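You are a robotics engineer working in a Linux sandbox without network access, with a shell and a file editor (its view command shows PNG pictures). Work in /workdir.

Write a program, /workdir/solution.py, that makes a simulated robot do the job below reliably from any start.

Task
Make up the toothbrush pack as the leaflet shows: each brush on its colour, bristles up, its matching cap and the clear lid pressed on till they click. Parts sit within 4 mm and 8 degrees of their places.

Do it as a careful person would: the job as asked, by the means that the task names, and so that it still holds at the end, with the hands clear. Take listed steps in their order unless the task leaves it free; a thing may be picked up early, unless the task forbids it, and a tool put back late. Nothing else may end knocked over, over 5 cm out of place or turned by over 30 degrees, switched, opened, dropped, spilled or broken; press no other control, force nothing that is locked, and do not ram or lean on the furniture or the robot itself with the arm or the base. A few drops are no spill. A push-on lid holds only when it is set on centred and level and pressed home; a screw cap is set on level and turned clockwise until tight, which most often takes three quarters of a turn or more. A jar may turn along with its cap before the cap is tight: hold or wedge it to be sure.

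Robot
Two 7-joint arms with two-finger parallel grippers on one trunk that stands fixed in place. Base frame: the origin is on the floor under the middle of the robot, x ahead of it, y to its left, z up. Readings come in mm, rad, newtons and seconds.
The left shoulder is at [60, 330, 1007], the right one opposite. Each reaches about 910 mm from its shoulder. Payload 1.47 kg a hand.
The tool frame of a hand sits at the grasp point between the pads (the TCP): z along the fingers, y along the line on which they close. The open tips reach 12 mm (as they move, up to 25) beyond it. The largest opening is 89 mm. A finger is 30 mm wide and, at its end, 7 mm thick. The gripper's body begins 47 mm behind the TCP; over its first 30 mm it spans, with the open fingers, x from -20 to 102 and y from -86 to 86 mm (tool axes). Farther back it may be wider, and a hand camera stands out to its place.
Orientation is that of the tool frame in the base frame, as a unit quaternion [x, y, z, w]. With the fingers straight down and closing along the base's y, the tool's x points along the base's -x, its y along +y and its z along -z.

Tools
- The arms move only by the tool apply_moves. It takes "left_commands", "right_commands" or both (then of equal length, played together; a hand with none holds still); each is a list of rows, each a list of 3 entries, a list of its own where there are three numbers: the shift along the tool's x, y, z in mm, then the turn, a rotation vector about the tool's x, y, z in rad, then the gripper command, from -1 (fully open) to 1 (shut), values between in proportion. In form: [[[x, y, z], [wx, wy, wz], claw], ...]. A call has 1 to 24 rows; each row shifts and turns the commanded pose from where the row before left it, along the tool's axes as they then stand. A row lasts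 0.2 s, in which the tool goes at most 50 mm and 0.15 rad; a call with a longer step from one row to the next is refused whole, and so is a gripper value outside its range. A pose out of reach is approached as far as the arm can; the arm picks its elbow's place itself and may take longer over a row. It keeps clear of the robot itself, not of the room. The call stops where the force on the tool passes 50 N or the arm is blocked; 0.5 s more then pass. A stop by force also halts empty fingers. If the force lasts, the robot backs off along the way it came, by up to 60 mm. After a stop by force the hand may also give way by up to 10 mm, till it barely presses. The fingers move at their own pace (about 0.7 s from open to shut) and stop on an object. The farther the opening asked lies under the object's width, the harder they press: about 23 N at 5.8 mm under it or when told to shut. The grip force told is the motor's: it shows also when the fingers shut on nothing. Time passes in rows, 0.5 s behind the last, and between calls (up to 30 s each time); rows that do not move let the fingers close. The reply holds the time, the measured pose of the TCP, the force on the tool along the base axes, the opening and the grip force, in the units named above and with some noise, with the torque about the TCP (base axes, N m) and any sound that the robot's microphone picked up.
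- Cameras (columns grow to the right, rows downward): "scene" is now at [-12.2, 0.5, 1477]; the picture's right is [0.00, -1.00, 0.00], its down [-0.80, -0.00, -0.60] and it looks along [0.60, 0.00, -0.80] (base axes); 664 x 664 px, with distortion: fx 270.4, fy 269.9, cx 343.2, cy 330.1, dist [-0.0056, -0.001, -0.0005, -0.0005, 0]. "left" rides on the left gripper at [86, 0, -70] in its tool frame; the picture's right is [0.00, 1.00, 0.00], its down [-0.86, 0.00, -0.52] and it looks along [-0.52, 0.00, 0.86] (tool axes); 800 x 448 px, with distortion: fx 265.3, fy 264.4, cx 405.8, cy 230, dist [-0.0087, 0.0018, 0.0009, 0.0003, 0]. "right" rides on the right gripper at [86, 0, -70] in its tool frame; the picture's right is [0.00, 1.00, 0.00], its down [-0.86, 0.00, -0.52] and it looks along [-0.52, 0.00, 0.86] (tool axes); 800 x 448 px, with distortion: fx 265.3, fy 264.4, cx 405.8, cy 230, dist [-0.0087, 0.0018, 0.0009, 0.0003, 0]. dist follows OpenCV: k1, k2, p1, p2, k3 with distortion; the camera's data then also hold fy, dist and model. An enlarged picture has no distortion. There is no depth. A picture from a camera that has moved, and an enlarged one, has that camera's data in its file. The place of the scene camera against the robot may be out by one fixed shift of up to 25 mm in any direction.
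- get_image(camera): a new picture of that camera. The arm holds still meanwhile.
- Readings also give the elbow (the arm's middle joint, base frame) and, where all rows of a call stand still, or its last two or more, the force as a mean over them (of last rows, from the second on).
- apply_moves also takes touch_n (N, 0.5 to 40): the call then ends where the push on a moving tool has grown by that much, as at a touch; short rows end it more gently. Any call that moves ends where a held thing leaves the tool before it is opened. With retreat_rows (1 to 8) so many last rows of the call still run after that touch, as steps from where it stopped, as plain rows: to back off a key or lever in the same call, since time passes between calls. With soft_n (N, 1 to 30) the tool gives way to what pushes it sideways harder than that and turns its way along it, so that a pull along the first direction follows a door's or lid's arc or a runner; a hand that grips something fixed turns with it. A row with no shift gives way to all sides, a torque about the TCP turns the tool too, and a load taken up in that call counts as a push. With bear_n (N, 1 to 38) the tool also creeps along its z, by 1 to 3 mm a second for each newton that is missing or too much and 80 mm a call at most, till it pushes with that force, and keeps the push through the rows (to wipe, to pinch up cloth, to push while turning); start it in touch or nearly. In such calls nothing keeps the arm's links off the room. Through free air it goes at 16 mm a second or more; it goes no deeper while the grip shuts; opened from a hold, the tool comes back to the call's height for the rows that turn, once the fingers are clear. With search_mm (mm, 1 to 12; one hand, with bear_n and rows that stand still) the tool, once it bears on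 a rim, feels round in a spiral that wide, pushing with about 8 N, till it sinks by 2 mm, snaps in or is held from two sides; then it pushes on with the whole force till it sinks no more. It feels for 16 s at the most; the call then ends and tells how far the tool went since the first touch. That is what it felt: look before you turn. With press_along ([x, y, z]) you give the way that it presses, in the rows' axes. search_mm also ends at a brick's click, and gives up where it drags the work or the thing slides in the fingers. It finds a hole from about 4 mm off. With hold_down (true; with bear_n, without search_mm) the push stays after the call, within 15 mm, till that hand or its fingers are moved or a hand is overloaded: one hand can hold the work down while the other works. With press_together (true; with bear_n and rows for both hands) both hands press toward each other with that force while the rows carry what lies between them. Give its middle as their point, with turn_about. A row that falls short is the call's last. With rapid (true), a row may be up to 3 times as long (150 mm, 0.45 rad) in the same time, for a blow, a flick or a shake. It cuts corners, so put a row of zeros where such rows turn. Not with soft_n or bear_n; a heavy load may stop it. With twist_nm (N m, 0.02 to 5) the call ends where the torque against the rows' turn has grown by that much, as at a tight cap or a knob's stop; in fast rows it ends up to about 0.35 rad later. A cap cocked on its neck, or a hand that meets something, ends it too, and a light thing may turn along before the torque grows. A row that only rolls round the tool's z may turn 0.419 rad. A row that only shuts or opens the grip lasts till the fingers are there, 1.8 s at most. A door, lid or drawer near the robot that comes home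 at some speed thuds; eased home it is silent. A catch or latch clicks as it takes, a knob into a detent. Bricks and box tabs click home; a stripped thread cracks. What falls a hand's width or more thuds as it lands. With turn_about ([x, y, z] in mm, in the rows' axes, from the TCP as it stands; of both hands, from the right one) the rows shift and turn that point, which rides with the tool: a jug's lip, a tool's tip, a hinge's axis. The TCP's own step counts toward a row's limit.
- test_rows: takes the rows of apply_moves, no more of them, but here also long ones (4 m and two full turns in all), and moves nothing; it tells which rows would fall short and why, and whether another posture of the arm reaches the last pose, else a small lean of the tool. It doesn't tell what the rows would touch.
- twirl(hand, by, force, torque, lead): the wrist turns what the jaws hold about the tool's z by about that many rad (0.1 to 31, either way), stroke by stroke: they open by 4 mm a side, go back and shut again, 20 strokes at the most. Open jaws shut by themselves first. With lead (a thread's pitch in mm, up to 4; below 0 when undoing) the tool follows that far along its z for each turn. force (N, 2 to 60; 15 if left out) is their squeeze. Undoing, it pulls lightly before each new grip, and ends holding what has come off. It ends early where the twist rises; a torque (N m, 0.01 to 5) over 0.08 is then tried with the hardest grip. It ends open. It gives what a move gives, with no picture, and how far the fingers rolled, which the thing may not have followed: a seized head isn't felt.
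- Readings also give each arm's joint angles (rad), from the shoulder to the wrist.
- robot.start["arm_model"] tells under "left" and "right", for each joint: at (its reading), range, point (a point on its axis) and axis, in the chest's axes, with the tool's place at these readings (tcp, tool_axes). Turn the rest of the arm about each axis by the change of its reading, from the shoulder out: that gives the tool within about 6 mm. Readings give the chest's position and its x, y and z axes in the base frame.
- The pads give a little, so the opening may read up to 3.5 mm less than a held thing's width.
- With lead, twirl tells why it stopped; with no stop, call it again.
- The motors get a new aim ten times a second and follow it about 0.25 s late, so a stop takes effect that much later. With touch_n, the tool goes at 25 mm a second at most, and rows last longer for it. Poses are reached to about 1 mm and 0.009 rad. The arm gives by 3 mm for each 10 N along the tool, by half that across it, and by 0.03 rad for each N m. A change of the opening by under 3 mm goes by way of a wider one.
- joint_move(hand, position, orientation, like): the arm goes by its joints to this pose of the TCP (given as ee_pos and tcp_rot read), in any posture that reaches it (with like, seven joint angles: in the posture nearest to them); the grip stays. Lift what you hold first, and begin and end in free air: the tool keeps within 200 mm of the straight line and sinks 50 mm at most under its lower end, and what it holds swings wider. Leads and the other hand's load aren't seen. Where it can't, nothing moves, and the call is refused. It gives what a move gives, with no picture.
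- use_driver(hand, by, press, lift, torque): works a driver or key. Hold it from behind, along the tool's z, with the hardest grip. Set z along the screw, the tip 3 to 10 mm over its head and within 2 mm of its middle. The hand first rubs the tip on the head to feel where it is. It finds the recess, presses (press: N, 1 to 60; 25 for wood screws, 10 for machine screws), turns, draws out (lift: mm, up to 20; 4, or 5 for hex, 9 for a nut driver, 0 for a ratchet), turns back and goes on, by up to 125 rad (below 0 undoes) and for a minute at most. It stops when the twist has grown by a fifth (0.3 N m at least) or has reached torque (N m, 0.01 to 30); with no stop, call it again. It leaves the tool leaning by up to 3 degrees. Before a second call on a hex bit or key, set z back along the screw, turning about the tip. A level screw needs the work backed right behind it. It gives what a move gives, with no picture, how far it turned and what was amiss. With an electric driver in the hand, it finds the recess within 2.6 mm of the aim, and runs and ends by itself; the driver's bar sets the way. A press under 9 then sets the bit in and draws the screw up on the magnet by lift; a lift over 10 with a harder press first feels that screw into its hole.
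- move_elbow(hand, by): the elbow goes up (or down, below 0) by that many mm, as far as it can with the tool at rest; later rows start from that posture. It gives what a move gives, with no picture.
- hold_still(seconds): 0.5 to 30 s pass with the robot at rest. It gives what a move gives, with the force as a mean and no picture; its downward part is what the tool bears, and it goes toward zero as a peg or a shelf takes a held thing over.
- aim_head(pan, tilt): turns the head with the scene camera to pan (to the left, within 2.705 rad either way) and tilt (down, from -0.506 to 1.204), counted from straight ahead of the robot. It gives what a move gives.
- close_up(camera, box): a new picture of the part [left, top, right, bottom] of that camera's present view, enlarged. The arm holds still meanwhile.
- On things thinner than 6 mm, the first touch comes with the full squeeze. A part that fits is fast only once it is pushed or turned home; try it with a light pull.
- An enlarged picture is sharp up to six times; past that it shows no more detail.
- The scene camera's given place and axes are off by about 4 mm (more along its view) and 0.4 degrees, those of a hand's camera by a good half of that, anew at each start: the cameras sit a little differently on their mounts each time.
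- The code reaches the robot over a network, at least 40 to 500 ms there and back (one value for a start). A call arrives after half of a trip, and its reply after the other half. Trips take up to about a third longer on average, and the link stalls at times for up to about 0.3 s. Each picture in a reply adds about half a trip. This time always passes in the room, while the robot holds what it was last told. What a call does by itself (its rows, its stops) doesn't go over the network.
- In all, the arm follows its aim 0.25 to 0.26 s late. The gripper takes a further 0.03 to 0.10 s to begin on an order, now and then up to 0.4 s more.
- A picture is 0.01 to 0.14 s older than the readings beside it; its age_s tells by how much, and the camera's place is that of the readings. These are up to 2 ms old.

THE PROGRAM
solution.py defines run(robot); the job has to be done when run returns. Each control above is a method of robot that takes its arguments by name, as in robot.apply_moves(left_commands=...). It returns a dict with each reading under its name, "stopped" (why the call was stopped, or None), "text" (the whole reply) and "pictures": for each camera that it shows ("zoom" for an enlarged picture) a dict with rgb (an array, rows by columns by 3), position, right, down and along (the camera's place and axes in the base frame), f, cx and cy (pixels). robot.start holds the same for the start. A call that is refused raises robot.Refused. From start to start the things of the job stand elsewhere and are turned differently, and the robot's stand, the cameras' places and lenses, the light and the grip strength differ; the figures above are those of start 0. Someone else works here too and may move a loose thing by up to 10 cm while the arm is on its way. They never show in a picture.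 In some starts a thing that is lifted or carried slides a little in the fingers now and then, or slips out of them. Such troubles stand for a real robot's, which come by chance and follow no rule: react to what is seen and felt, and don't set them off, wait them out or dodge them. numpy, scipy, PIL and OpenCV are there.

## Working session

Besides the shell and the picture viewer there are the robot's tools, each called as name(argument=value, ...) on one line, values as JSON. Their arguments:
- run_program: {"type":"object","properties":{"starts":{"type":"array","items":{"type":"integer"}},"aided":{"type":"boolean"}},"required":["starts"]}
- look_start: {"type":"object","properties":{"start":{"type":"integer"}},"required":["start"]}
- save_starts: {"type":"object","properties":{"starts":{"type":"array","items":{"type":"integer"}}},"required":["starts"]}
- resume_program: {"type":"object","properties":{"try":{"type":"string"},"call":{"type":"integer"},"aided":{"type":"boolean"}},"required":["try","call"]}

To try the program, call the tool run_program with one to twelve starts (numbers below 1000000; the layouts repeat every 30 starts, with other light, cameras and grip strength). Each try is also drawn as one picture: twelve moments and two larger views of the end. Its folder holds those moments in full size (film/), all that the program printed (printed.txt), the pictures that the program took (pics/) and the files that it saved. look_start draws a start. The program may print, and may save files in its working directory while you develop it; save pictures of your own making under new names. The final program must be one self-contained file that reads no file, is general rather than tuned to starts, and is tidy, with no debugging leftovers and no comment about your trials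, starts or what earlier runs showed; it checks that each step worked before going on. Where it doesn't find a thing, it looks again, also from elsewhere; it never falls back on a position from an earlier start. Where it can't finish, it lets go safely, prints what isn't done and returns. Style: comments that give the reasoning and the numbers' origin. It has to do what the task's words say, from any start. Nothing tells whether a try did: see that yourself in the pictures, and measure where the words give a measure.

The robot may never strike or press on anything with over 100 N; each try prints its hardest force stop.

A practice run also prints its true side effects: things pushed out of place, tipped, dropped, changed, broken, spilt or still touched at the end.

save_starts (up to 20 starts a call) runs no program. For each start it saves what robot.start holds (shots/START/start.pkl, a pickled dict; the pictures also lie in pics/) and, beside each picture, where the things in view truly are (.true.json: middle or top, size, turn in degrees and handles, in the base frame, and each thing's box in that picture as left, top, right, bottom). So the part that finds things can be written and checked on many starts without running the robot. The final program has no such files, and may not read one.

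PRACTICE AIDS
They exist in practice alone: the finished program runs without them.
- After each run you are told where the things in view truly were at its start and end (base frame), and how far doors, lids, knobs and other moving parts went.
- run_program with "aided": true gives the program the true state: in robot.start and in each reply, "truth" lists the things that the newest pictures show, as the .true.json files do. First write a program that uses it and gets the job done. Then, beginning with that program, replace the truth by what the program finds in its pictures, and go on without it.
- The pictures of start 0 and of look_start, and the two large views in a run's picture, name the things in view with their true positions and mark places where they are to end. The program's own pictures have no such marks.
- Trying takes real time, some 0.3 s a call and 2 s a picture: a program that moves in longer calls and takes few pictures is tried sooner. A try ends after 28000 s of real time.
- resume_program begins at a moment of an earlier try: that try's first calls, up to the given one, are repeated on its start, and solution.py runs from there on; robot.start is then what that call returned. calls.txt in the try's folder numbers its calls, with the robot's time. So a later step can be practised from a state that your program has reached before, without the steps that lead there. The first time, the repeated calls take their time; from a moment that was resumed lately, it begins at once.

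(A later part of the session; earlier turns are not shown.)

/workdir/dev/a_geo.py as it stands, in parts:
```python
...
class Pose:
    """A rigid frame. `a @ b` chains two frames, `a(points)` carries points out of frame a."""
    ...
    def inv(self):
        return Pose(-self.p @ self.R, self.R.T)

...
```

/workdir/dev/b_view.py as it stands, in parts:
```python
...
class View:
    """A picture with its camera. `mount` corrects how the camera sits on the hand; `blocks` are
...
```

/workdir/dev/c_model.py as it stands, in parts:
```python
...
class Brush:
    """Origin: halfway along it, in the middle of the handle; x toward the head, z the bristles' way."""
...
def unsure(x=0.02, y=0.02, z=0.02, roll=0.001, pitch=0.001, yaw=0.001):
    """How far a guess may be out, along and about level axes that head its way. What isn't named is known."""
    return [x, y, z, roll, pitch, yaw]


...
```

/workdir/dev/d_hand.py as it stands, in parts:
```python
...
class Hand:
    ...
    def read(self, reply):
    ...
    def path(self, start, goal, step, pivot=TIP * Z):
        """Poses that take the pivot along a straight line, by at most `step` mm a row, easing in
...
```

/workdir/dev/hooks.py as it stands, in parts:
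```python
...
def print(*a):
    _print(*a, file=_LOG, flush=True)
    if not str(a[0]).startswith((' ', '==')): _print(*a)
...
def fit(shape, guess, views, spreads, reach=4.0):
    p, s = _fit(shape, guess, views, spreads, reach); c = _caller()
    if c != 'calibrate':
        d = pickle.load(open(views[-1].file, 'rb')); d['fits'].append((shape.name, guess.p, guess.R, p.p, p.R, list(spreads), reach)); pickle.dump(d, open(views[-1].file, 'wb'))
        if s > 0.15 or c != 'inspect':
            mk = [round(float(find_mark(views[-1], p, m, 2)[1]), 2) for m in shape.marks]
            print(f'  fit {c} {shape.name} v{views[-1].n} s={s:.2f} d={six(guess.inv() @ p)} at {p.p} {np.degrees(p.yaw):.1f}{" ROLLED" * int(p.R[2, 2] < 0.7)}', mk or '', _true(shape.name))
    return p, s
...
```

```bash
cd /workdir && for p in 049 051; do echo $p; grep -h 'touch lay_brush' runs/$p*/log.txt | sed -E 's/.*short=([-0-9.]+).*/\1/' | sort -n | tr '\n' ' '; echo; done; python3 - <<'EOF'
import glob,re
for f in sorted(glob.glob('/workdir/runs/051*/log.txt')):
    L=open(f).read().splitlines()
    for i,l in enumerate(L):
        if l.startswith('== lay_brush'):
            col=re.search(r"'(\w+)'",l)[1]
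            blk=L[i:i+16]
            t=[x for x in blk if 'touch lay_brush' in x]; g=[x for x in blk if 'check_grip' in x]; s=[x for x in blk if f'inspect {col}' in x]
            if t and s:
                print(f[-16:-8], col[0], re.search(r'short=.*?\]',t[0])[0].ljust(52), 'grip', re.search(r'd=\[.*?\]',g[0])[0].ljust(36), 'x', re.search(r'd=\[ *([-\d.]+)',s[0])[1])
EOF
```

```text
049
3.2 3.4 3.5 3.7 3.7 3.8 3.9 4.0 4.1 4.1 4.1 4.2 4.2 4.2 4.3 4.3 4.3 4.3 4.3 4.4 4.4 4.4 4.4 4.4 4.4 4.5 4.6 4.6 4.6 4.6 4.7 4.7 4.7 4.7 4.8 4.9 5.0 5.2 5.7 6.8 7.2 7.9 8.3 8.8 10.0 10.9 10.9 13.1 
051
3.4 3.6 3.8 3.9 3.9 3.9 4.0 4.0 4.1 4.1 4.2 4.2 4.2 4.2 4.3 4.3 4.3 4.4 4.5 4.5 4.5 4.6 4.6 4.7 4.7 4.7 4.7 4.7 4.8 4.8 4.8 4.8 4.9 5.1 5.3 5.4 5.4 5.6 6.2 6.4 9.1 9.9 10.4 10.5 10.5 11.1 12.4 12.9 
start104 b short=3.9 err=[ 1.4 -0.4 -3.6 -0.1  0.1  0.2]        grip d=[-0.1 -0.   1.1  0.  -1.9 -0.1]    x -0.6
start104 p short=4.3 err=[ 1.7 -0.5 -3.9  0.3 -0.  -0.2]        grip d=[-0.5 -0.   0.4  0.   1.3  0. ]    x -0.5
start104 g short=3.4 err=[ 1.7  0.  -3.   0.1 -0.1  0.1]        grip d=[ 0.   0.   1.  -0.  -2.3  0.1]    x -0.2
start104 o short=4.1 err=[ 1.9  0.1 -3.6 -0.3 -0.1 -0.2]        grip d=[ 0.2  0.1  0.9 -0.  -0.6  0.1]    x 0.3
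start105 b short=4.5 err=[ 1.4  0.3 -4.4  0.1  0.1 -0.1]        grip d=[-0.   0.4 -0.7  0.  -0.4  0. ]    x -0.2
start105 p short=4.3 err=[ 1.9 -0.3 -3.9  0.1 -0.1  0. ]        grip d=[ 0.8  0.   1.5  0.   2.3 -0. ]    x 0.9
start105 g short=4.5 err=[ 1.4 -0.4 -4.4 -0.2  0.1 -0. ]        grip d=[ 0.3 -0.1 -1.1 -0.  -1.6  0.2]    x -0.5
start105 o short=6.4 err=[ 2.5 -0.1 -5.9 -0.1  0.1  0.1]        grip d=[ 0.4 -0.1  1.3  0.   3.2 -0. ]    x 0.4
start106 b short=10.5 err=[ 5.7 -0.3 -8.8  0.   0.1  0.2]       grip d=[-0.  -0.   0.1  0.   4.9  0.2]    x 1.8
start106 p short=10.5 err=[ 5.4 -0.3 -9.   0.2  0.4  0.1]       grip d=[-0.3 -0.1  0.4  0.   3.5 -0.1]    x 2.4
start106 g short=4.5 err=[ 1.4 -1.  -4.3 -0.1 -0.2 -0.1]        grip d=[-0.3  0.   1.2 -0.   3.2  0.2]    x -0.4
start106 o short=3.9 err=[ 1.3 -0.4 -3.7  0.3  0.4  0.1]        grip d=[-0.   0.4  1.8  0.   0.6 -0. ]    x -0.4
start107 b short=4.2 err=[ 1.5  0.9 -4.  -0.  -0.2 -0. ]        grip d=[ 0.2  0.2  1.4  0.  -0.9  0.1]    x -0.6
start107 p short=4.7 err=[ 2.   1.3 -4.3 -0.  -0.2  0.1]        grip d=[-0.5 -0.1 -0.3  0.  -0.1  0.2]    x -0.3
start107 g short=4.4 err=[ 2.1 -0.6 -3.9 -0.1  0.  -0.2]        grip d=[ 0.1  0.  -0.3 -0.  -1.   0.2]    x 0.3
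start107 o short=3.8 err=[ 1.2 -1.  -3.6 -0.  -0.3  0.2]        grip d=[ 0.  -0.1  0.9  0.   0.7  0. ]    x -0.6
start108 b short=12.4 err=[  6.2   0.1 -10.7  -0.3   0.2  -0.2] grip d=[ 0.7 -0.   1.3  0.   3.7 -0.1]    x 2.3
start108 p short=5.4 err=[ 2.5  0.2 -4.8  0.3  0.4 -0.1]        grip d=[0.2 0.3 0.7 0.  1.6 0. ]          x 0.3
start108 g short=4.7 err=[ 1.1  0.  -4.6 -0.   0.2 -0.3]        grip d=[-0.3  0.1 -0.8 -0.  -0.1  0.2]    x -0.7
start108 o short=12.9 err=[  6.5  -0.4 -11.1  -0.2   0.1  -0. ] grip d=[ 0.6 -0.1  2.2 -0.   4.4  0.1]    x 1.9
start109 b short=4.8 err=[ 1.9  0.3 -4.4  0.   0.2 -0.1]        grip d=[-0.1 -0.5  0.3 -0.   1.4  0.2]    x 0.3
start109 p short=9.9 err=[ 4.8 -0.3 -8.7 -0.1  0.1  0.1]        grip d=[ 2.5 -0.1 -2.8  0.   5.8  0.1]    x 0.4
start109 g short=4.2 err=[ 2.1 -0.7 -3.7  0.3 -0.1  0.1]        grip d=[-0.3  0.3 -0.2 -0.   0.1  0.3]    x 0.8
start109 o short=4.3 err=[ 1.3  0.  -4.2  0.1  0.  -0. ]        grip d=[ 0.1 -0.3  1.3  0.   2.7  0.1]    x -0.4
start110 b short=4.8 err=[ 2.8  0.1 -3.9  0.3  0.3 -0. ]        grip d=[ 0.3 -0.3 -0.8  0.  -0.5  0.1]    x 1.6
start110 p short=5.4 err=[ 2.1 -0.1 -5.  -0.  -0.1  0.1]        grip d=[0.9 0.3 0.7 0.  2.1 0.1]          x 0.5
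start110 g short=4.2 err=[ 1.2 -0.  -4.1 -0.1 -0.1  0. ]        grip d=[ 0.3 -0.2 -0.9  0.  -0.9  0.2]    x -0.3
start110 o short=4.8 err=[ 1.5 -0.5 -4.5 -0.3 -0.  -0.1]        grip d=[0.1 0.1 0.  0.  0.7 0.1]          x 0.5
start111 b short=3.9 err=[ 1.8  0.1 -3.4 -0.  -0.1 -0.1]        grip d=[-0.1 -0.  -3.5  0.   0.4 -0.2]    x -0.3
start111 p short=5.3 err=[ 2.4 -0.1 -4.7 -0.1 -0.1 -0.1]        grip d=[ 0.2  0.5 -0.1  0.   0.7 -0.1]    x 0.3
start111 g short=3.6 err=[ 1.4 -0.3 -3.4  0.3 -0.1 -0.1]        grip d=[ 0.3 -0.3  0.1  0.  -1.5 -0.3]    x -0.1
start111 o short=4.1 err=[ 1.5 -0.2 -3.9 -0.2  0.2 -0.1]        grip d=[-0.4  0.2  0.4  0.   0.5 -0.2]    x -0.1
start112 b short=9.1 err=[ 4.5 -0.8 -7.9 -0.1 -0.   0.3]        grip d=[ 0.2 -0.   2.1 -0.   1.8 -0.1]    x 1.1
start112 p short=4.9 err=[ 1.8  0.6 -4.5 -0.  -0.1  0.1]        grip d=[ 0.2  0.1  0.5  0.   1.6 -0.1]    x -0.
start112 g short=10.4 err=[ 4.8 -0.2 -9.3  0.   0.2  0.1]       grip d=[0.6 0.1 2.1 0.  2.9 0.1]          x 1.3
start112 o short=11.1 err=[  4.7  -1.1 -10.    0.2   0.   -0.2] grip d=[ 0.5  0.1  1.9  0.   3.6 -0.2]    x 0.3
start113 b short=4.0 err=[ 1.5 -0.6 -3.8  0.1  0.2  0.1]        grip d=[0.2 0.1 1.2 0.  2.8 0. ]          x -0.1
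start113 p short=4.7 err=[ 1.7  0.6 -4.4 -0.2  0.1 -0.2]        grip d=[-0.4 -0.2  0.9 -0.   1.8 -0.1]    x -0.5
start113 g short=4.8 err=[ 2.   0.1 -4.4  0.1  0.1 -0.3]        grip d=[ 0.8  0.8  0.7 -0.  -2.6 -0. ]    x 0.1
start113 o short=4.0 err=[ 1.2  0.3 -3.9  0.2  0.1 -0.1]        grip d=[ 0.6 -0.2  1.6 -0.  -1.1 -0.2]    x -0.3
start114 b short=4.2 err=[ 1.4 -0.7 -4.  -0.1  0.  -0. ]        grip d=[ 0.2 -0.3  0.8  0.  -1.6  0. ]    x -0.4
start114 p short=4.6 err=[ 2.4 -0.2 -4.   0.3  0.2 -0.2]        grip d=[ 0.1 -0.   0.2  0.   1.7  0.1]    x 0.7
start114 g short=4.7 err=[ 3.2 -1.2 -3.6 -0.1 -0.3  0. ]        grip d=[-0.4 -0.1  0.6 -0.  -0.4  0. ]    x 0.5
start114 o short=4.6 err=[ 2.  -0.5 -4.1 -0.6 -0.2  0.3]        grip d=[ 0.5  0.2  0.6  0.  -0.2 -0. ]    x 0.2
start115 b short=5.1 err=[ 2.6 -0.3 -4.3 -0.1  0.3 -0.2]        grip d=[ 0.6 -0.3  1.4  0.   0.3  0.1]    x 0.6
start115 p short=5.6 err=[ 2.7 -0.5 -4.9 -0.2  0.1  0. ]        grip d=[-0.   0.3 -0.2  0.   0.6  0.2]    x 0.6
start115 g short=4.7 err=[ 2.1 -0.4 -4.2  0.1 -0.2  0.1]        grip d=[ 0.3  0.1  0.6  0.  -1.9  0.1]    x -0.1
start115 o short=6.2 err=[ 2.4 -0.3 -5.8  0.1 -0.1  0.3]        grip d=[ 0.7 -0.1 -2.   0.  -0.1  0.1]    x -0.4
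```

```bash
cd /workdir && ls runs | sed 's/_.*//' | uniq | tr '\n' ' '; python3 - <<'EOF'
import glob,re, numpy as np
rows=[]
for f in sorted(glob.glob('/workdir/runs/0[3-5]*/log.txt')):
    L=open(f).read().splitlines()
    for i,l in enumerate(L):
        if l.startswith('== lay_brush'):
            col=re.search(r"'(\w+)'",l)[1]
            blk=[]
            for x in L[i+1:i+20]:
                if x.startswith('=='): break
                blk.append(x)
            t=[x for x in blk if 'touch lay_brush' in x]; g=[x for x in blk if 'check_grip' in x]
            if t and g:
                d=list(map(float,re.search(r'd=\[(.*?)\]',g[0])[1].split())); s=float(re.search(r'short=([-\d.]+)',t[0])[1])
                rows.append((f[14:26],col[0],d,s))
D=np.array([r[2] for r in rows]); S=np.array([r[3] for r in rows])
print(len(rows)); print('pct x',np.percentile(D[:,0],[0,5,50,95,100]),'z',np.percentile(D[:,2],[0,5,50,95,100]),'pitch',np.percentile(D[:,4],[0,5,50,95,100]))
for r in rows:
    d=r[2]
    if abs(d[0])>1.5 or d[2]<-1.9 or abs(d[2])>2.6 or abs(d[4])>5: print(r)
small=(abs(D[:,4])<3.3)&(np.hypot(D[:,0],D[:,2])<1.9)
print('uncompensated',small.sum(),np.percentile(S[small],[0,5,50,95,100]), 'compensated', (~small).sum(), np.percentile(S[~small],[0,5,50,95,100]))
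EOF
```

```text
003 004 005 006 007 008 009 010 011 012 013 014 015 016 017 018 019 020 021 022 023 024 025 026 027 028 029 030 031 032 033 034 035 036 037 038 039 040 041 042 043 044 045 046 047 048 049 050 051 409
pct x [-1.1  -0.4   0.2   2.26  3.2 ] z [-5.7  -2.32  0.4   2.1   3.5 ] pitch [-3.1 -1.8  1.4  4.9  7.8]
('032_start25/', 'g', [-0.1, 0.4, 2.5, 0.0, 5.1, -0.2], 13.0)
('032_start25/', 'o', [0.5, -0.2, 2.8, 0.0, 5.7, -0.2], 15.2)
('032_start32/', 'b', [0.8, -0.4, -2.2, -0.0, -1.1, 0.2], 5.0)
('032_start33/', 'p', [0.0, 0.1, 2.7, 0.0, 4.5, -0.2], 12.7)
('032_start33/', 'o', [0.4, 0.1, 2.6, -0.0, 5.4, -0.1], 14.0)
('032_start38/', 'p', [2.0, 0.4, -2.0, 0.0, 5.8, -0.2], 4.6)
('033_start41/', 'p', [2.5, 0.1, -2.8, 0.0, 6.0, -0.0], 10.2)
('035_start46/', 'b', [0.1, -0.3, -2.4, 0.0, 3.3, -0.2], 4.4)
('035_start46/', 'p', [2.5, 0.1, -2.8, -0.0, 5.2, -0.1], 8.4)
('035_start46/', 'o', [-0.3, -0.1, -2.4, 0.0, 2.0, -0.1], 5.5)
('035_start50/', 'p', [2.1, -0.0, -2.6, -0.0, 5.2, -0.1], 8.5)
('035_start51/', 'p', [2.2, 0.2, -2.8, -0.0, 4.7, -0.0], 7.5)
('035_start53/', 'p', [2.7, -0.0, -2.6, -0.0, 5.8, -0.0], 8.0)
('035_start54/', 'b', [0.1, 0.0, 2.7, -0.0, 3.5, 0.0], 11.3)
('035_start55/', 'p', [2.0, -0.4, -5.7, 0.0, 4.9, -0.0], 6.0)
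('035_start56/', 'b', [-0.1, -0.2, -4.6, 0.0, 0.9, -0.1], 3.7)
('036_start58/', 'p', [2.2, 0.3, -4.1, 0.0, 4.4, -0.0], 14.6)
('036_start61/', 'p', [2.5, -0.1, -1.7, 0.0, 7.8, -0.2], 12.6)
('036_start62/', 'p', [2.8, -0.1, -1.4, 0.0, 7.2, -0.2], 12.4)
('036_start63/', 'o', [1.1, -0.1, 2.8, -0.0, 5.4, -0.1], 14.5)
('036_start65/', 'p', [2.5, 0.1, 0.2, 0.0, 2.1, 0.0], 7.7)
('036_start65/', 'p', [2.1, -0.1, 0.6, -0.0, 2.0, -0.2], 7.5)
('036_start65/', 'p', [2.8, -0.1, -0.1, -0.0, 2.8, -0.1], 7.8)
('036_start65/', 'p', [2.0, -0.6, -0.6, -0.0, 5.1, -0.2], 6.6)
('036_start65/', 'p', [1.8, -0.1, -0.0, -0.0, 2.2, -0.0], 3.8)
('036_start65/', 'p', [2.6, 0.0, 0.4, -0.0, 2.1, -0.2], 7.5)
('036_start65/', 'p', [1.9, 0.1, 0.3, 0.0, 1.3, 0.1], 3.9)
('036_start65/', 'p', [2.6, -0.0, -1.0, -0.0, 2.9, -0.1], 7.5)
('036_start65/', 'p', [2.6, 0.0, 0.5, -0.0, 2.4, -0.0], 8.0)
('036_start65/', 'p', [1.7, 0.3, 0.8, 0.0, 2.2, -0.0], 3.6)
('036_start65/', 'p', [2.2, -0.5, 0.1, 0.0, 1.5, -0.0], 6.7)
('036_start65/', 'p', [2.0, 0.3, -0.9, 0.0, 2.2, 0.0], 6.5)
('036_start65/', 'p', [3.2, 0.2, -0.6, -0.0, 2.1, -0.1], 6.5)
('036_start65/', 'p', [1.7, -0.2, -2.1, -0.0, 4.3, -0.2], 8.1)
('036_start65/', 'p', [2.0, -0.0, -0.3, -0.0, 2.3, -0.2], 7.3)
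('036_start65/', 'p', [2.8, 0.3, -0.5, -0.0, 3.2, -0.0], 8.1)
('036_start65/', 'p', [1.6, 0.0, 0.1, -0.0, 2.9, -0.3], 3.9)
('036_start65/', 'p', [2.6, -0.3, -0.2, -0.0, 3.8, -0.2], 8.7)
('036_start65/', 'p', [2.1, -0.2, 0.4, -0.0, 2.8, -0.0], 8.9)
('036_start65/', 'p', [1.6, -0.3, -0.0, -0.0, 2.6, -0.0], 3.4)
('036_start65/', 'p', [3.2, -0.1, -1.1, -0.0, 3.1, -0.0], 7.6)
('036_start65/', 'p', [2.4, -0.2, -0.5, -0.0, 0.8, -0.0], 5.5)
('036_start65/', 'p', [1.6, 0.0, 0.2, -0.0, 2.2, -0.0], 4.7)
('036_start65/', 'p', [3.0, -0.1, 0.4, -0.0, 1.0, -0.2], 6.3)
('036_start65/', 'p', [1.7, 0.2, -0.2, -0.0, 2.6, -0.2], 4.4)
('036_start65/', 'p', [1.9, 0.2, -0.1, -0.0, 2.5, -0.0], 5.1)
('036_start65/', 'p', [2.2, 0.2, 0.7, 0.0, 1.9, 0.0], 7.1)
('036_start67/', 'o', [0.8, -0.1, 2.8, 0.0, 5.1, -0.2], 11.1)
('041_start68/', 'g', [-0.5, -0.3, -2.1, 0.0, -0.8, -0.1], 3.2)
('041_start75/', 'g', [-0.1, -0.1, -5.4, 0.0, 1.5, -0.1], 3.6)
('044_start82/', 'p', [2.9, -0.2, -2.6, -0.0, 6.1, -0.1], 10.9)
('044_start84/', 'p', [2.1, -0.2, -3.8, 0.0, 3.6, -0.3], 14.0)
('044_start86/', 'g', [0.6, 0.7, 3.5, -0.0, 2.1, -0.1], 9.7)
('044_start87/', 'g', [0.9, 0.3, -3.1, 0.0, 0.6, -0.1], 3.4)
('044_start88/', 'p', [2.4, -0.4, -4.7, 0.0, 2.7, -0.1], 12.2)
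('044_start91/', 'p', [2.1, -0.1, -2.5, -0.0, 7.1, -0.3], 12.1)
('049_start101', 'p', [3.2, -0.5, -3.4, 0.0, 4.9, -0.1], 13.1)
('049_start96/', 'g', [-0.2, -0.4, -4.4, 0.0, 2.5, -0.2], 3.9)
('049_start99/', 'p', [2.3, -0.3, -5.0, -0.0, 6.7, -0.4], 8.8)
('051_start109', 'p', [2.5, -0.1, -2.8, 0.0, 5.8, 0.1], 9.9)
('051_start111', 'b', [-0.1, -0.0, -3.5, 0.0, 0.4, -0.2], 3.9)
('051_start115', 'o', [0.7, -0.1, -2.0, 0.0, -0.1, 0.1], 6.2)
uncompensated 311 [ 3.2   3.8   4.6   6.35 11.  ] compensated 98 [ 3.1    3.685  8.3   13.235 15.2  ]
```

```bash
cd /workdir && cat dev/hooks.py dev/v.py; ls runs/051_start109 | head -30; ls runs/051_start109/pics | head -8
```

```text
# ======== development hooks
import pickle, time, sys
np.set_printoptions(precision=1, suppress=True, linewidth=200)
_LOG = open('log.txt', 'w'); _print = print
def print(*a):
    _print(*a, file=_LOG, flush=True)
    if not str(a[0]).startswith((' ', '==')): _print(*a)
def _true(name):
    key = {'base': 'pack base', 'lid': 'pack lid'}.get(name) or name.replace(' cap', ' brush cap') if not name.endswith('brush') else name.replace('brush', 'toothbrush')
    return [(t['centre'], t['yaw'], t['tilt']) for t in _S.get('last') or [] if key in t['name']][:1] or ''
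_S = dict(n=0, calls=0, job=None, truth={})
def six(p): return p.six() * [1, 1, 1, 57.3, 57.3, 57.3]
def _caller(k=2):
    f = sys._getframe(k); names = []
    while f and len(names) < 1:
        if f.f_code.co_name not in ('view_from', 'stereo', 'w', '<genexpr>', '<listcomp>', 'travel', 'move', 'touch', 'send', 'track_base'): names.append(f.f_code.co_name)
        f = f.f_back
    return names[0]
_look = Hand.look
def look(self, points=None):
    v = _look(self, points); _S['n'] += 1; v.n = _S['n']
    name = f"{_S['n']:03d}_{self.side[0]}_{_caller()}"
    pickle.dump(dict(jpg=cv2.imencode('.jpg', v.rgb[..., ::-1], [1, 97, cv2.IMWRITE_JPEG_SAMPLING_FACTOR, cv2.IMWRITE_JPEG_SAMPLING_FACTOR_444])[1], told=(v.told.p, v.told.R), cam=(v.camera.p, v.camera.R), f=v.f, c=v.centre, blocks=v.blocks, tool=(self.pose.p, self.pose.R), truth=_S.get('last'), fits=[]), open(name + '.pkl', 'wb'))
    v.file = name + '.pkl'
    return v
Hand.look = look
_fit = fit
def fit(shape, guess, views, spreads, reach=4.0):
    p, s = _fit(shape, guess, views, spreads, reach); c = _caller()
    if c != 'calibrate':
        d = pickle.load(open(views[-1].file, 'rb')); d['fits'].append((shape.name, guess.p, guess.R, p.p, p.R, list(spreads), reach)); pickle.dump(d, open(views[-1].file, 'wb'))
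        if s > 0.15 or c != 'inspect':
            mk = [round(float(find_mark(views[-1], p, m, 2)[1]), 2) for m in shape.marks]
            print(f'  fit {c} {shape.name} v{views[-1].n} s={s:.2f} d={six(guess.inv() @ p)} at {p.p} {np.degrees(p.yaw):.1f}{" ROLLED" * int(p.R[2, 2] < 0.7)}', mk or '', _true(shape.name))
    return p, s
_cal = calibrate
def calibrate(*a):
    m, b, e = _cal(*a); print('  cal', m * [1, 1, 1, 57.3, 57.3, 57.3], b.p, round(np.degrees(b.yaw), 2), np.array(e)); return m, b, e
_spot = spot
def spot(shape, views, table):
    r = _spot(shape, views, table)
    if _caller() != 'cap_grip' and (_caller() != 'first_look' or shape is BASE): print('  spot', shape.name, [f'v{v.n}' for v in views], [(p.p[:2].round().tolist(), round(np.degrees(p.yaw)), round(float(s), 2)) for p, s in r[:2]])
    return r
_touch = Hand.touch
def touch(self, goal, force=2.0, step=2.5):
    s = _touch(self, goal, force, step); print(f'  touch {_caller()} c{_S["calls"]} short={s:.1f} err={six(goal.inv() @ self.pose)} gap={self.gap} F={_S["F"][self.side]}'); return s
Hand.touch = touch
_open = Hand.open_to
def open_to(self, o):
    _open(self, o)
    if o == 0: print(f'  shut {_caller()} gap={self.gap}')
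Hand.open_to = open_to
_move = Hand.move
def move(self, *goals, step=45.0):
    _move(self, *goals, step=step); e = six(goals[-1].inv() @ self.pose)
    if step <= 5 or np.linalg.norm(e[:3]) > 4.5: print(f'  move {_caller()} c{_S["calls"]} err={e}', _S['q'][self.side] if np.linalg.norm(e[:3]) > 7 else '')
Hand.move = move
def _wrap(name):
    f = getattr(Job, name)
    def w(self, *a):
        print(f'== {name} {[x for x in a if isinstance(x, str)]} c{_S["calls"]} t={_S.get("clock")}')
        return f(self, *a)
    setattr(Job, name, w)
for _n in ('first_look', 'slide_base', 'feel_floor', 'calibrate_camera', 'lay_brush', 'straighten', 'fit_cap', 'fit_lid', 'press_lid', 'lower', 'set_down', 'move_cap', 'stand_cap_up'): _wrap(_n)
_cg = Job.cap_grip
def cap_grip(self, hand, cap, pose):
    g = _cg(self, hand, cap, pose); print('  grip', pose.inv()(g[0](TIP * Z)), g[1:]); return g
Job.cap_grip = cap_grip
_pick = Job.pick
def pick(self, hand, shape, *a):
    held = _pick(self, hand, shape, *a)
    if shape is HANDLE and INJECT and not _S.get('injected'):
        r = np.random.default_rng(int(abs(hand.pose.p[0]) * 10)); e = np.r_[r.uniform(-1.5, 1.5, 2), 0, 0, 0, r.uniform(-0.008, 0.008)]
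        print('  inject', e * [1, 1, 1, 57, 57, 57]); _S['injected'] = True
        return held.nudged(e)
    return held
Job.pick = pick
INJECT = False
import os
DROPS = {}
DROP = DROPS.get(int(os.getcwd().split('start')[1])) if 'start' in os.getcwd() else None
_pick2 = Job.pick
def pick(self, hand, shape, *a):
    _S['held'] = shape.name
    return _pick2(self, hand, shape, *a)
Job.pick = pick
_travel = Hand.travel
def travel(self, goal, height, step=45.0):
    if DROP and self.source and _S.get('held') == DROP[0] and not _S.get('dropped') and np.linalg.norm((goal.p - self.aim.p)[:2]) > 30:
        _S['dropped'] = True
        raised = lambda t: t.shifted(Z * max(0.0, height - t(TIP * Z)[2]))
        ps = self.path(self.aim, raised(self.aim), step); qs = self.path(ps[-1], raised(goal), step)
        k = max(1, int(len(qs) * DROP[1])); self.send(ps + qs[:k - 1]); src, self.source = self.source, None
        self.opening = self.gap + 8; self.send(qs[k - 1:k + 2] + [qs[min(k + 1, len(qs) - 1)]]); self.open_to(0); self.source = src; print('  DROP at', self.tips)
    return _travel(self, goal, height, step)
Hand.travel = travel
_adv = Job.advance
def advance(self):
    st = {k: v for k, v in self.__dict__.items() if k not in ('left', 'right', 'hands', 'robot')}
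    enc = lambda v: ('P', v.p, v.R) if isinstance(v, Pose) else {k: enc(x) for k, x in v.items()} if type(v) is dict else v
    pickle.dump(dict(job=enc(st), hands=[dict(mount=h.mount, parked=h.parked, opening=h.opening, skew=h.skew) for h in self.hands]), open(f'state{_S["calls"]:04d}.st', 'wb'))
    return _adv(self)
Job.advance = advance
class _Robot:
    def __init__(s, r): s.r, s.start, s.Refused = r, r.start, r.Refused
    def __getattr__(s, name):
        def call(**k):
            _S['calls'] += 1
            rep = getattr(s.r, name)(**k)
            if 'clock' in rep: _S['clock'] = rep['clock']; _S['q'] = {h: rep[h + '_joint angles'] for h in ('left', 'right')}; _S['F'] = {h: rep[h + '_ft_force'] for h in ('left', 'right')}
            if rep.get('truth'): _S['last'] = rep['truth']
            ex = [l for l in rep['text'].split('\n') if l.startswith('heard') or 'reach' in l or 'short' in l]
            why = rep.get('stopped')
            if why and 'as much as was asked' in why: why = ''; ex = [l for l in ex if 'as much as' not in l]
            if ex or why: print(f'  ! c{_S["calls"]} {name} {why} {ex}'[:330])
            return rep
        return call
_run = run
def run(robot):
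    if RESUME:
        import glob
        folder, call = RESUME
        st = pickle.load(open(f'/workdir/runs/{folder}/state{call:04d}.st', 'rb'))
        s0 = pickle.load(open(f'/workdir/shots/{int(folder.split("start")[1]) % 30}/start.pkl', 'rb'))
        robot.start.update(robot.hold_still(seconds=0.5))
        for k in ('pictures', 'arm_model'): robot.start[k] = s0[k]
        dec = lambda v: Pose(v[1], v[2]) if isinstance(v, tuple) and v[:1] == ('P',) else {k: dec(x) for k, x in v.items()} if type(v) is dict else v
        init = Job.__init__; _S['calls'] = call + 1
        def again(self, r):
            init(self, r); self.__dict__.update(dec(st['job']))
            for h, d in zip(self.hands, st['hands']):
                h.__dict__.update(d)
                if not h.parked: h.park(self.clear)
            for h in self.hands: self.survey(h, *LOOKOUTS[0]); h.park(self.clear)
        Job.__init__ = again
    t0 = time.time()
    try: _run(_Robot(robot))
    finally: print('calls', _S['calls'], 'pictures', _S['n'], 'clock', _S.get('clock'), 'real', round(time.time() - t0))
import sys, glob, pickle, cv2, numpy as np
from PIL import Image
# v.py out cols pattern...   : contact sheet of saved views
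out, cols = sys.argv[1], int(sys.argv[2]); ims = []
for p in sys.argv[3:]:
    for f in sorted(glob.glob(p)):
        im = cv2.imdecode(pickle.load(open(f, 'rb'))['jpg'], 1)[..., ::-1].copy()
        cv2.putText(im, f[-40:], (3, 14), 0, 0.5, (255, 255, 0), 1); ims.append(im)
h = max(i.shape[0] for i in ims); w = max(i.shape[1] for i in ims)
W = Image.new('RGB', (w * cols, h * ((len(ims) + cols - 1) // cols)))
for n, i in enumerate(ims): W.paste(Image.fromarray(i), (n % cols * w, n // cols * h))
if W.width > 1600: W = W.resize((1600, W.height * 1600 // W.width), Image.LANCZOS)
W.save(out)
001_l_survey.pkl
002_r_survey.pkl
003_l_measure_base.pkl
004_l_measure_base.pkl
005_l_measure_base.pkl
006_r_calibrate_camera.pkl
007_r_calibrate_camera.pkl
008_r_calibrate_camera.pkl
009_r_calibrate_camera.pkl
010_r_measure_base.pkl
011_l_calibrate_camera.pkl
012_l_calibrate_camera.pkl
013_l_calibrate_camera.pkl
014_l_calibrate_camera.pkl
015_l_measure_base.pkl
016_l_measure_brush.pkl
017_l_measure_brush.pkl
018_l_lay_brush.pkl
019_l_measure_base.pkl
020_l_measure_brush.pkl
021_l_measure_brush.pkl
022_l_lay_brush.pkl
023_l_measure_base.pkl
024_l_measure_brush.pkl
025_l_measure_brush.pkl
026_l_lay_brush.pkl
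027_l_measure_base.pkl
028_l_measure_brush.pkl
029_l_measure_brush.pkl
030_l_lay_brush.pkl
000_left.json
000_left.png
000_right.json
000_right.png
000_scene.json
000_scene.png
005_left.json
005_left.png
```

```bash
cd /workdir && nproc && cat dev/ld.py && cat > dev/grip.py <<'EOF'
import sys, glob, pickle, cv2, numpy as np, re
sys.path.insert(0,'/workdir')
src=''.join(open(f'/workdir/dev/{n}.py').read() for n in ('a_geo','b_view','c_model','d_hand','f_job'))
exec(src)
np.set_printoptions(precision=1, suppress=True, linewidth=200)
def load(f):
    d=pickle.load(open(f,'rb')); p,R=d['cam']
    v=View(dict(rgb=cv2.imdecode(d['jpg'],1)[...,::-1],right=R[:,0],down=R[:,1],along=R[:,2],position=p,f=d['f'][0],fy=d['f'][1],cx=d['c'][0],cy=d['c'][1]),None,d['blocks'])
    return v,d
def six(p): return p.six()*[1,1,1,57.3,57.3,57.3]
def one(f):
    v,d=load(f)
    fs=[x for x in d['fits'] if 'brush' in x[0]]
    if not fs: return None
    name,gp,gR,pp,pR,sp,reach=fs[0]; g=Pose(gp,gR); b=Brush(name.split()[0])
    out=[f[5:22],name[0],six(g.inv()@Pose(pp,pR))[[0,2,4]]]
    for s in (unsure(x=5,y=2,z=5,yaw=0.005),unsure(y=2,z=5,yaw=0.005)):
        p,sh=fit(b,g,[v],s,8); out+= [six(g.inv()@p)[[0,1,2]],round(sh,2)]
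    return out
if __name__=='__main__':
    from multiprocessing import Pool
    fs=sorted(f for p in sys.argv[1:] for f in glob.glob(f'runs/{p}*/*_lay_brush.pkl'))
    R=[r for r in Pool().map(one,fs) if r]
    pickle.dump(R,open('/tmp/grip.pkl','wb'))
    for k,n in ((2,'old x z pitch'),(3,'free x: x y z'),(5,'fixed x: x y z')):
        a=np.array([r[k] for r in R]); print(n,[np.percentile(a[:,i],[0,5,50,95,100]) for i in range(3)])
    print('share',np.percentile([r[4] for r in R],[0,5,50]),np.percentile([r[6] for r in R],[0,5,50]))
    for r in R:
        if abs(r[2][0])>1.5 or abs(r[2][1])>1.9 or abs(r[3][2])>1.2 or abs(r[5][2])>1.2 or r[6]<0.5: print(*r)
EOF
OMP_NUM_THREADS=1 timeout 550 python3 dev/grip.py 041 044 049 051
```

```text
2

import pickle, glob, sys, time
from PIL import Image
np.set_printoptions(precision=2, suppress=True, linewidth=170)
def six(p): return p.six() * [1, 1, 1, 57.3, 57.3, 57.3]
def ld(pattern, mount='kept'):
    f = sorted(glob.glob(pattern))[0]; d = pickle.load(open(f, 'rb'))
    R = d['told'][1]
    v = View(dict(rgb=cv2.imdecode(d['jpg'], 1)[..., ::-1], position=d['told'][0], right=R[:, 0], down=R[:, 1], along=R[:, 2], f=d['f'][0], fy=d['f'][1], cx=d['c'][0], cy=d['c'][1]), None if isinstance(mount, str) else mount)
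    if isinstance(mount, str): v.camera = Pose(*d['cam'])
    v.blocks = d.get('blocks', ()); v.d = d; v.name = f
    if 'tool' in d: v.tool = Pose(*d['tool'])
    return v
def draw(v, items, reach=1.0):
    im = v.rgb.copy()
    for shape, pose in items:
        for g in shape.edges(pose.inv()(v.camera.p)):
            for u in v.project(pose(g[0])): cv2.circle(im, tuple(np.round(u * 16).astype(int).tolist()), 20, (255, 255, 255), -1, cv2.LINE_AA, 4)
        for u in find_edges(v, pose, shape, reach)[1]: cv2.circle(im, tuple(np.round(u * 16).astype(int).tolist()), 14, (0, 0, 0), -1, cv2.LINE_AA, 4)
    cv2.putText(im, v.name[-34:], (3, 12), 0, 0.45, (255, 255, 0), 1)
    return im
def sheet(ims, cols=2, name='m1.png', width=1600):
    h = max(i.shape[0] for i in ims); w = max(i.shape[1] for i in ims)
    W = Image.new('RGB', (w * cols, h * ((len(ims) + cols - 1) // cols)))
    for n, i in enumerate(ims): W.paste(Image.fromarray(i), (n % cols * w, n // cols * h))
    if W.width > width: W = W.resize((width, W.height * width // W.width), Image.LANCZOS)
    W.save(name)
old x z pitch [array([-0.7, -0.4,  0.1,  0.9,  3.2]), array([-5.4, -2.5,  0.4,  2.1,  3.5]), array([-3.1, -1.9,  0.7,  4.2,  7.1])]
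free x: x y z [array([-0.8, -0.5,  0.1,  0.8,  4.2]), array([-0.8, -0.5,  0. ,  0.5,  0.9]), array([-9. , -2.2,  0.1,  1.3,  3.2])]
fixed x: x y z [array([-0., -0.,  0.,  0.,  0.]), array([-0.9, -0.5,  0. ,  0.5,  0.9]), array([-5.7, -1.7, -0.2,  1.6,  3.1])]
share [0.4 0.6 0.6] [0.5 0.5 0.6]
041_start68/018_l b [ 0.  -0.4  3. ] [-0.3  0.1 -2.1] 0.64 [ 0.   0.1 -1.2] 0.59
041_start68/026_l g [-0.5 -2.1 -0.8] [-0.3 -0.3 -1.7] 0.59 [-0.  -0.3 -2.8] 0.56
041_start69/030_l o [0.9 1.2 0.2] [0.9 0.1 1.2] 0.68 [ 0.   0.  -1.3] 0.66
041_start70/026_l g [-0.1  1.6  0.2] [-0.2 -0.   1.3] 0.62 [-0.   0.   1.8] 0.62
041_start70/030_l o [0.1 1.8 0.4] [0.1 0.1 1.8] 0.68 [0.  0.1 1.5] 0.68
041_start71/026_l g [-0.3  1.5  1.9] [-0.5  0.3  0.4] 0.67 [-0.   0.3  1.8] 0.6
041_start72/018_l b [0.6 2.1 4.3] [ 0.1  0.2 -0.1] 0.65 [ 0.   0.2 -0.4] 0.64
041_start72/030_l o [0.3 2.6 3.9] [-0.2 -0.1  0.3] 0.62 [-0.  -0.1  0.5] 0.63
041_start74/018_l b [0.5 1.1 1.5] [0.3 0.2 0.5] 0.68 [0.  0.2 1.2] 0.64
041_start74/026_l g [ 0.1 -1.9 -1.2] [ 0.1  0.4 -1.5] 0.6 [ 0.   0.4 -1.4] 0.6
041_start75/018_l b [-0.2 -1.6 -0.2] [-0.2 -0.5 -1.5] 0.69 [-0.  -0.5 -1.7] 0.67
041_start75/027_l g [-0.1 -5.4  1.5] [-0.2 -0.1 -6.1] 0.57 [-0.  -0.1 -5.7] 0.56
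041_start75/031_l o [-0.2  2.1  3.9] [-0.2 -0.3  1.4] 0.63 [-0.  -0.3  1.6] 0.63
041_start77/026_l g [ 0.6 -0.  -2.1] [0.5 0.4 0.3] 0.62 [-0.   0.4 -1.3] 0.66
041_start78/026_l g [-0.1  2.   2.1] [-0.2  0.2  1.3] 0.65 [-0.   0.2  0.7] 0.65
044_start80/022_l p [0.  1.6 2.5] [-0.2 -0.   0.2] 0.67 [ 0.  -0.   1.3] 0.61
044_start80/026_l g [-0.1  0.9 -1.8] [-0.2 -0.1  1. ] 0.61 [ 0.  -0.1  1.7] 0.59
044_start82/022_l p [ 2.9 -2.6  6.1] [ 0.3 -0.2 -0.9] 0.59 [ 0.  -0.2 -0.4] 0.59
044_start84/022_l p [ 2.1 -3.8  3.6] [ 1.8 -0.4 -6. ] 0.53 [ 0.  -0.1 -1.2] 0.58
044_start86/026_l g [0.6 3.5 2.1] [0.6 0.6 3.2] 0.66 [-0.   0.5  1.5] 0.65
044_start87/023_l b [-0.  -1.9  0.5] [ 0.  -0.4 -2.4] 0.63 [-0.  -0.4 -2.5] 0.63
044_start87/031_l g [ 0.9 -3.1  0.6] [ 0.7  0.3 -3.2] 0.63 [-0.   0.3 -1.6] 0.59
044_start87/035_l o [0.5 2.4 3.5] [ 0.  -0.4  0.4] 0.66 [ 0.  -0.4  0.5] 0.66
044_start88/022_l p [ 2.4 -4.7  2.7] [ 2.1 -0.3 -6.1] 0.5 [ 0.  -0.4 -0.3] 0.54
044_start89/026_l g [ 0.2  1.3 -2.2] [0.1 0.  1.2] 0.63 [0.  0.  1.2] 0.61
044_start89/030_l o [ 1.   2.1 -1.3] [ 0.8 -0.1  2. ] 0.64 [ 0.  -0.1  1.1] 0.62
044_start91/018_l b [-0.4 -1.2  0.9] [-0.5  0.3 -1.9] 0.67 [-0.   0.3 -0.8] 0.62
044_start91/022_l p [ 2.1 -2.5  7.1] [-0.6 -0.  -0.5] 0.62 [-0.   0.   0.9] 0.56
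049_start101/022_ p [ 3.2 -3.4  4.9] [ 4.2 -0.5 -1.2] 0.44 [ 0.  -0.5  0.8] 0.56
049_start101/030_ o [0.  1.3 0.2] [ 0.2 -0.1  1.2] 0.57 [ 0.  -0.1  1.1] 0.58
049_start102/030_ o [-0.7 -0.1  1.5] [-0.8 -0.1 -0.5] 0.66 [-0.  -0.1  1.5] 0.61
049_start103/022_ p [-0.1 -0.7  1.7] [-0.3  0.1 -1.5] 0.6 [ 0.   0.1 -1.8] 0.56
049_start93/026_l g [ 0.4  0.1 -0.7] [ 0.5 -0.1  0.6] 0.64 [-0.  -0.   1.7] 0.56
049_start94/022_l p [ 0.3 -0.2  1.9] [ 0.  -0.3 -1.4] 0.62 [ 0.  -0.2 -1. ] 0.62
049_start95/026_l g [0.3 2.4 0.9] [0.3 0.5 2.2] 0.53 [0.  0.5 1.5] 0.53
049_start95/030_l o [0.9 2.3 2.3] [ 0.9 -0.4  1.8] 0.66 [ 0.  -0.4 -0.4] 0.59
049_start96/018_l b [-0.4 -0.7 -0.1] [-0.3 -0.2 -0.6] 0.69 [-0.  -0.2 -1.2] 0.64
049_start96/026_l g [-0.2 -4.4  2.5] [-0.5 -0.4 -5.6] 0.56 [-0.  -0.5 -4.3] 0.51
049_start97/030_l o [0.2 0.1 5. ] [-0.3  0.1 -3. ] 0.59 [ 0.   0.1 -1.9] 0.56
049_start98/030_l o [-0.5  1.7  1.5] [-0.5  0.1  1.5] 0.57 [-0.   0.1  3.1] 0.58
049_start99/018_l b [0.5 1.5 1.1] [0.5 0.  1.2] 0.66 [ 0.   0.  -0.1] 0.65
049_start99/022_l p [ 2.3 -5.   6.7] [ 1.5 -0.6 -9. ] 0.45 [-0.  -0.4 -5. ] 0.45
049_start99/026_l g [ 0.1 -1.8  2.3] [-0.1  0.1 -3.1] 0.6 [-0.   0.2 -3.3] 0.61
051_start104/018_ b [-0.1  1.1 -1.9] [-0.1  0.   1.2] 0.66 [0.  0.  1.7] 0.66
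051_start104/022_ p [-0.5  0.4  1.3] [-0.6 -0.  -0. ] 0.59 [-0.   0.   1.6] 0.55
051_start104/026_ g [ 0.   1.  -2.3] [-0.1  0.1  1.1] 0.66 [0.  0.1 1.4] 0.68
051_start105/022_ p [0.8 1.5 2.3] [ 0.5 -0.   0.3] 0.64 [0.  0.  1.8] 0.57
051_start106/018_ b [-0.   0.1  4.9] [ 0.1  0.1 -1.1] 0.65 [-0.   0.1 -1.5] 0.67
051_start106/027_ g [-0.3  1.2  3.2] [-0.4  0.1  0.2] 0.57 [-0.   0.   1.5] 0.59
051_start106/031_ o [-0.   1.8  0.6] [-0.   0.4  1.9] 0.63 [-0.   0.4  1.8] 0.64
051_start107/018_ b [ 0.2  1.4 -0.9] [0.1 0.2 1.3] 0.67 [-0.   0.2  0.8] 0.62
051_start108/027_ g [-0.3 -0.8 -0.1] [-0.3  0.1 -0.6] 0.6 [-0.   0.1 -1.4] 0.54
051_start108/031_ o [0.6 2.2 4.4] [ 0.1 -0.1 -0.1] 0.61 [ 0.  -0.1 -0.3] 0.62
051_start109/022_ p [ 2.5 -2.8  5.8] [ 0.  -0.  -0.3] 0.62 [-0.  -0.  -0.2] 0.64
051_start110/018_ b [ 0.3 -0.8 -0.5] [ 0.2 -0.3 -0.9] 0.67 [ 0.  -0.3 -1.6] 0.69
051_start110/022_ p [0.9 0.7 2.1] [0.7 0.3 0.1] 0.52 [ 0.   0.2 -0.4] 0.47
051_start110/026_ g [ 0.3 -0.9 -0.9] [ 0.2 -0.2 -0.9] 0.59 [ 0.  -0.2 -1.3] 0.59
051_start111/027_ b [-0.1 -3.5  0.4] [-0.1 -0.  -3.4] 0.68 [-0.  -0.  -3.6] 0.66
051_start111/035_ g [ 0.3  0.1 -1.5] [ 0.4 -0.3  0.8] 0.69 [ 0.  -0.3  1.8] 0.61
051_start112/018_ b [0.2 2.1 1.8] [ 0.3 -0.1  1.4] 0.66 [ 0.  -0.1  0.7] 0.66
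051_start112/026_ g [0.6 2.1 2.9] [0.6 0.1 1. ] 0.57 [ 0.   0.2 -0.4] 0.6
051_start113/030_ o [ 0.6  1.6 -1.1] [ 0.7 -0.2  1.5] 0.62 [ 0.  -0.1  0.3] 0.6
051_start114/038_ g [-0.4  0.6 -0.4] [-0.4 -0.1  0.5] 0.62 [-0.  -0.1  1.6] 0.67
051_start115/030_ o [ 0.7 -2.  -0.1] [ 0.7 -0.1 -1.9] 0.61 [ 0.  -0.2 -3.5] 0.61
```

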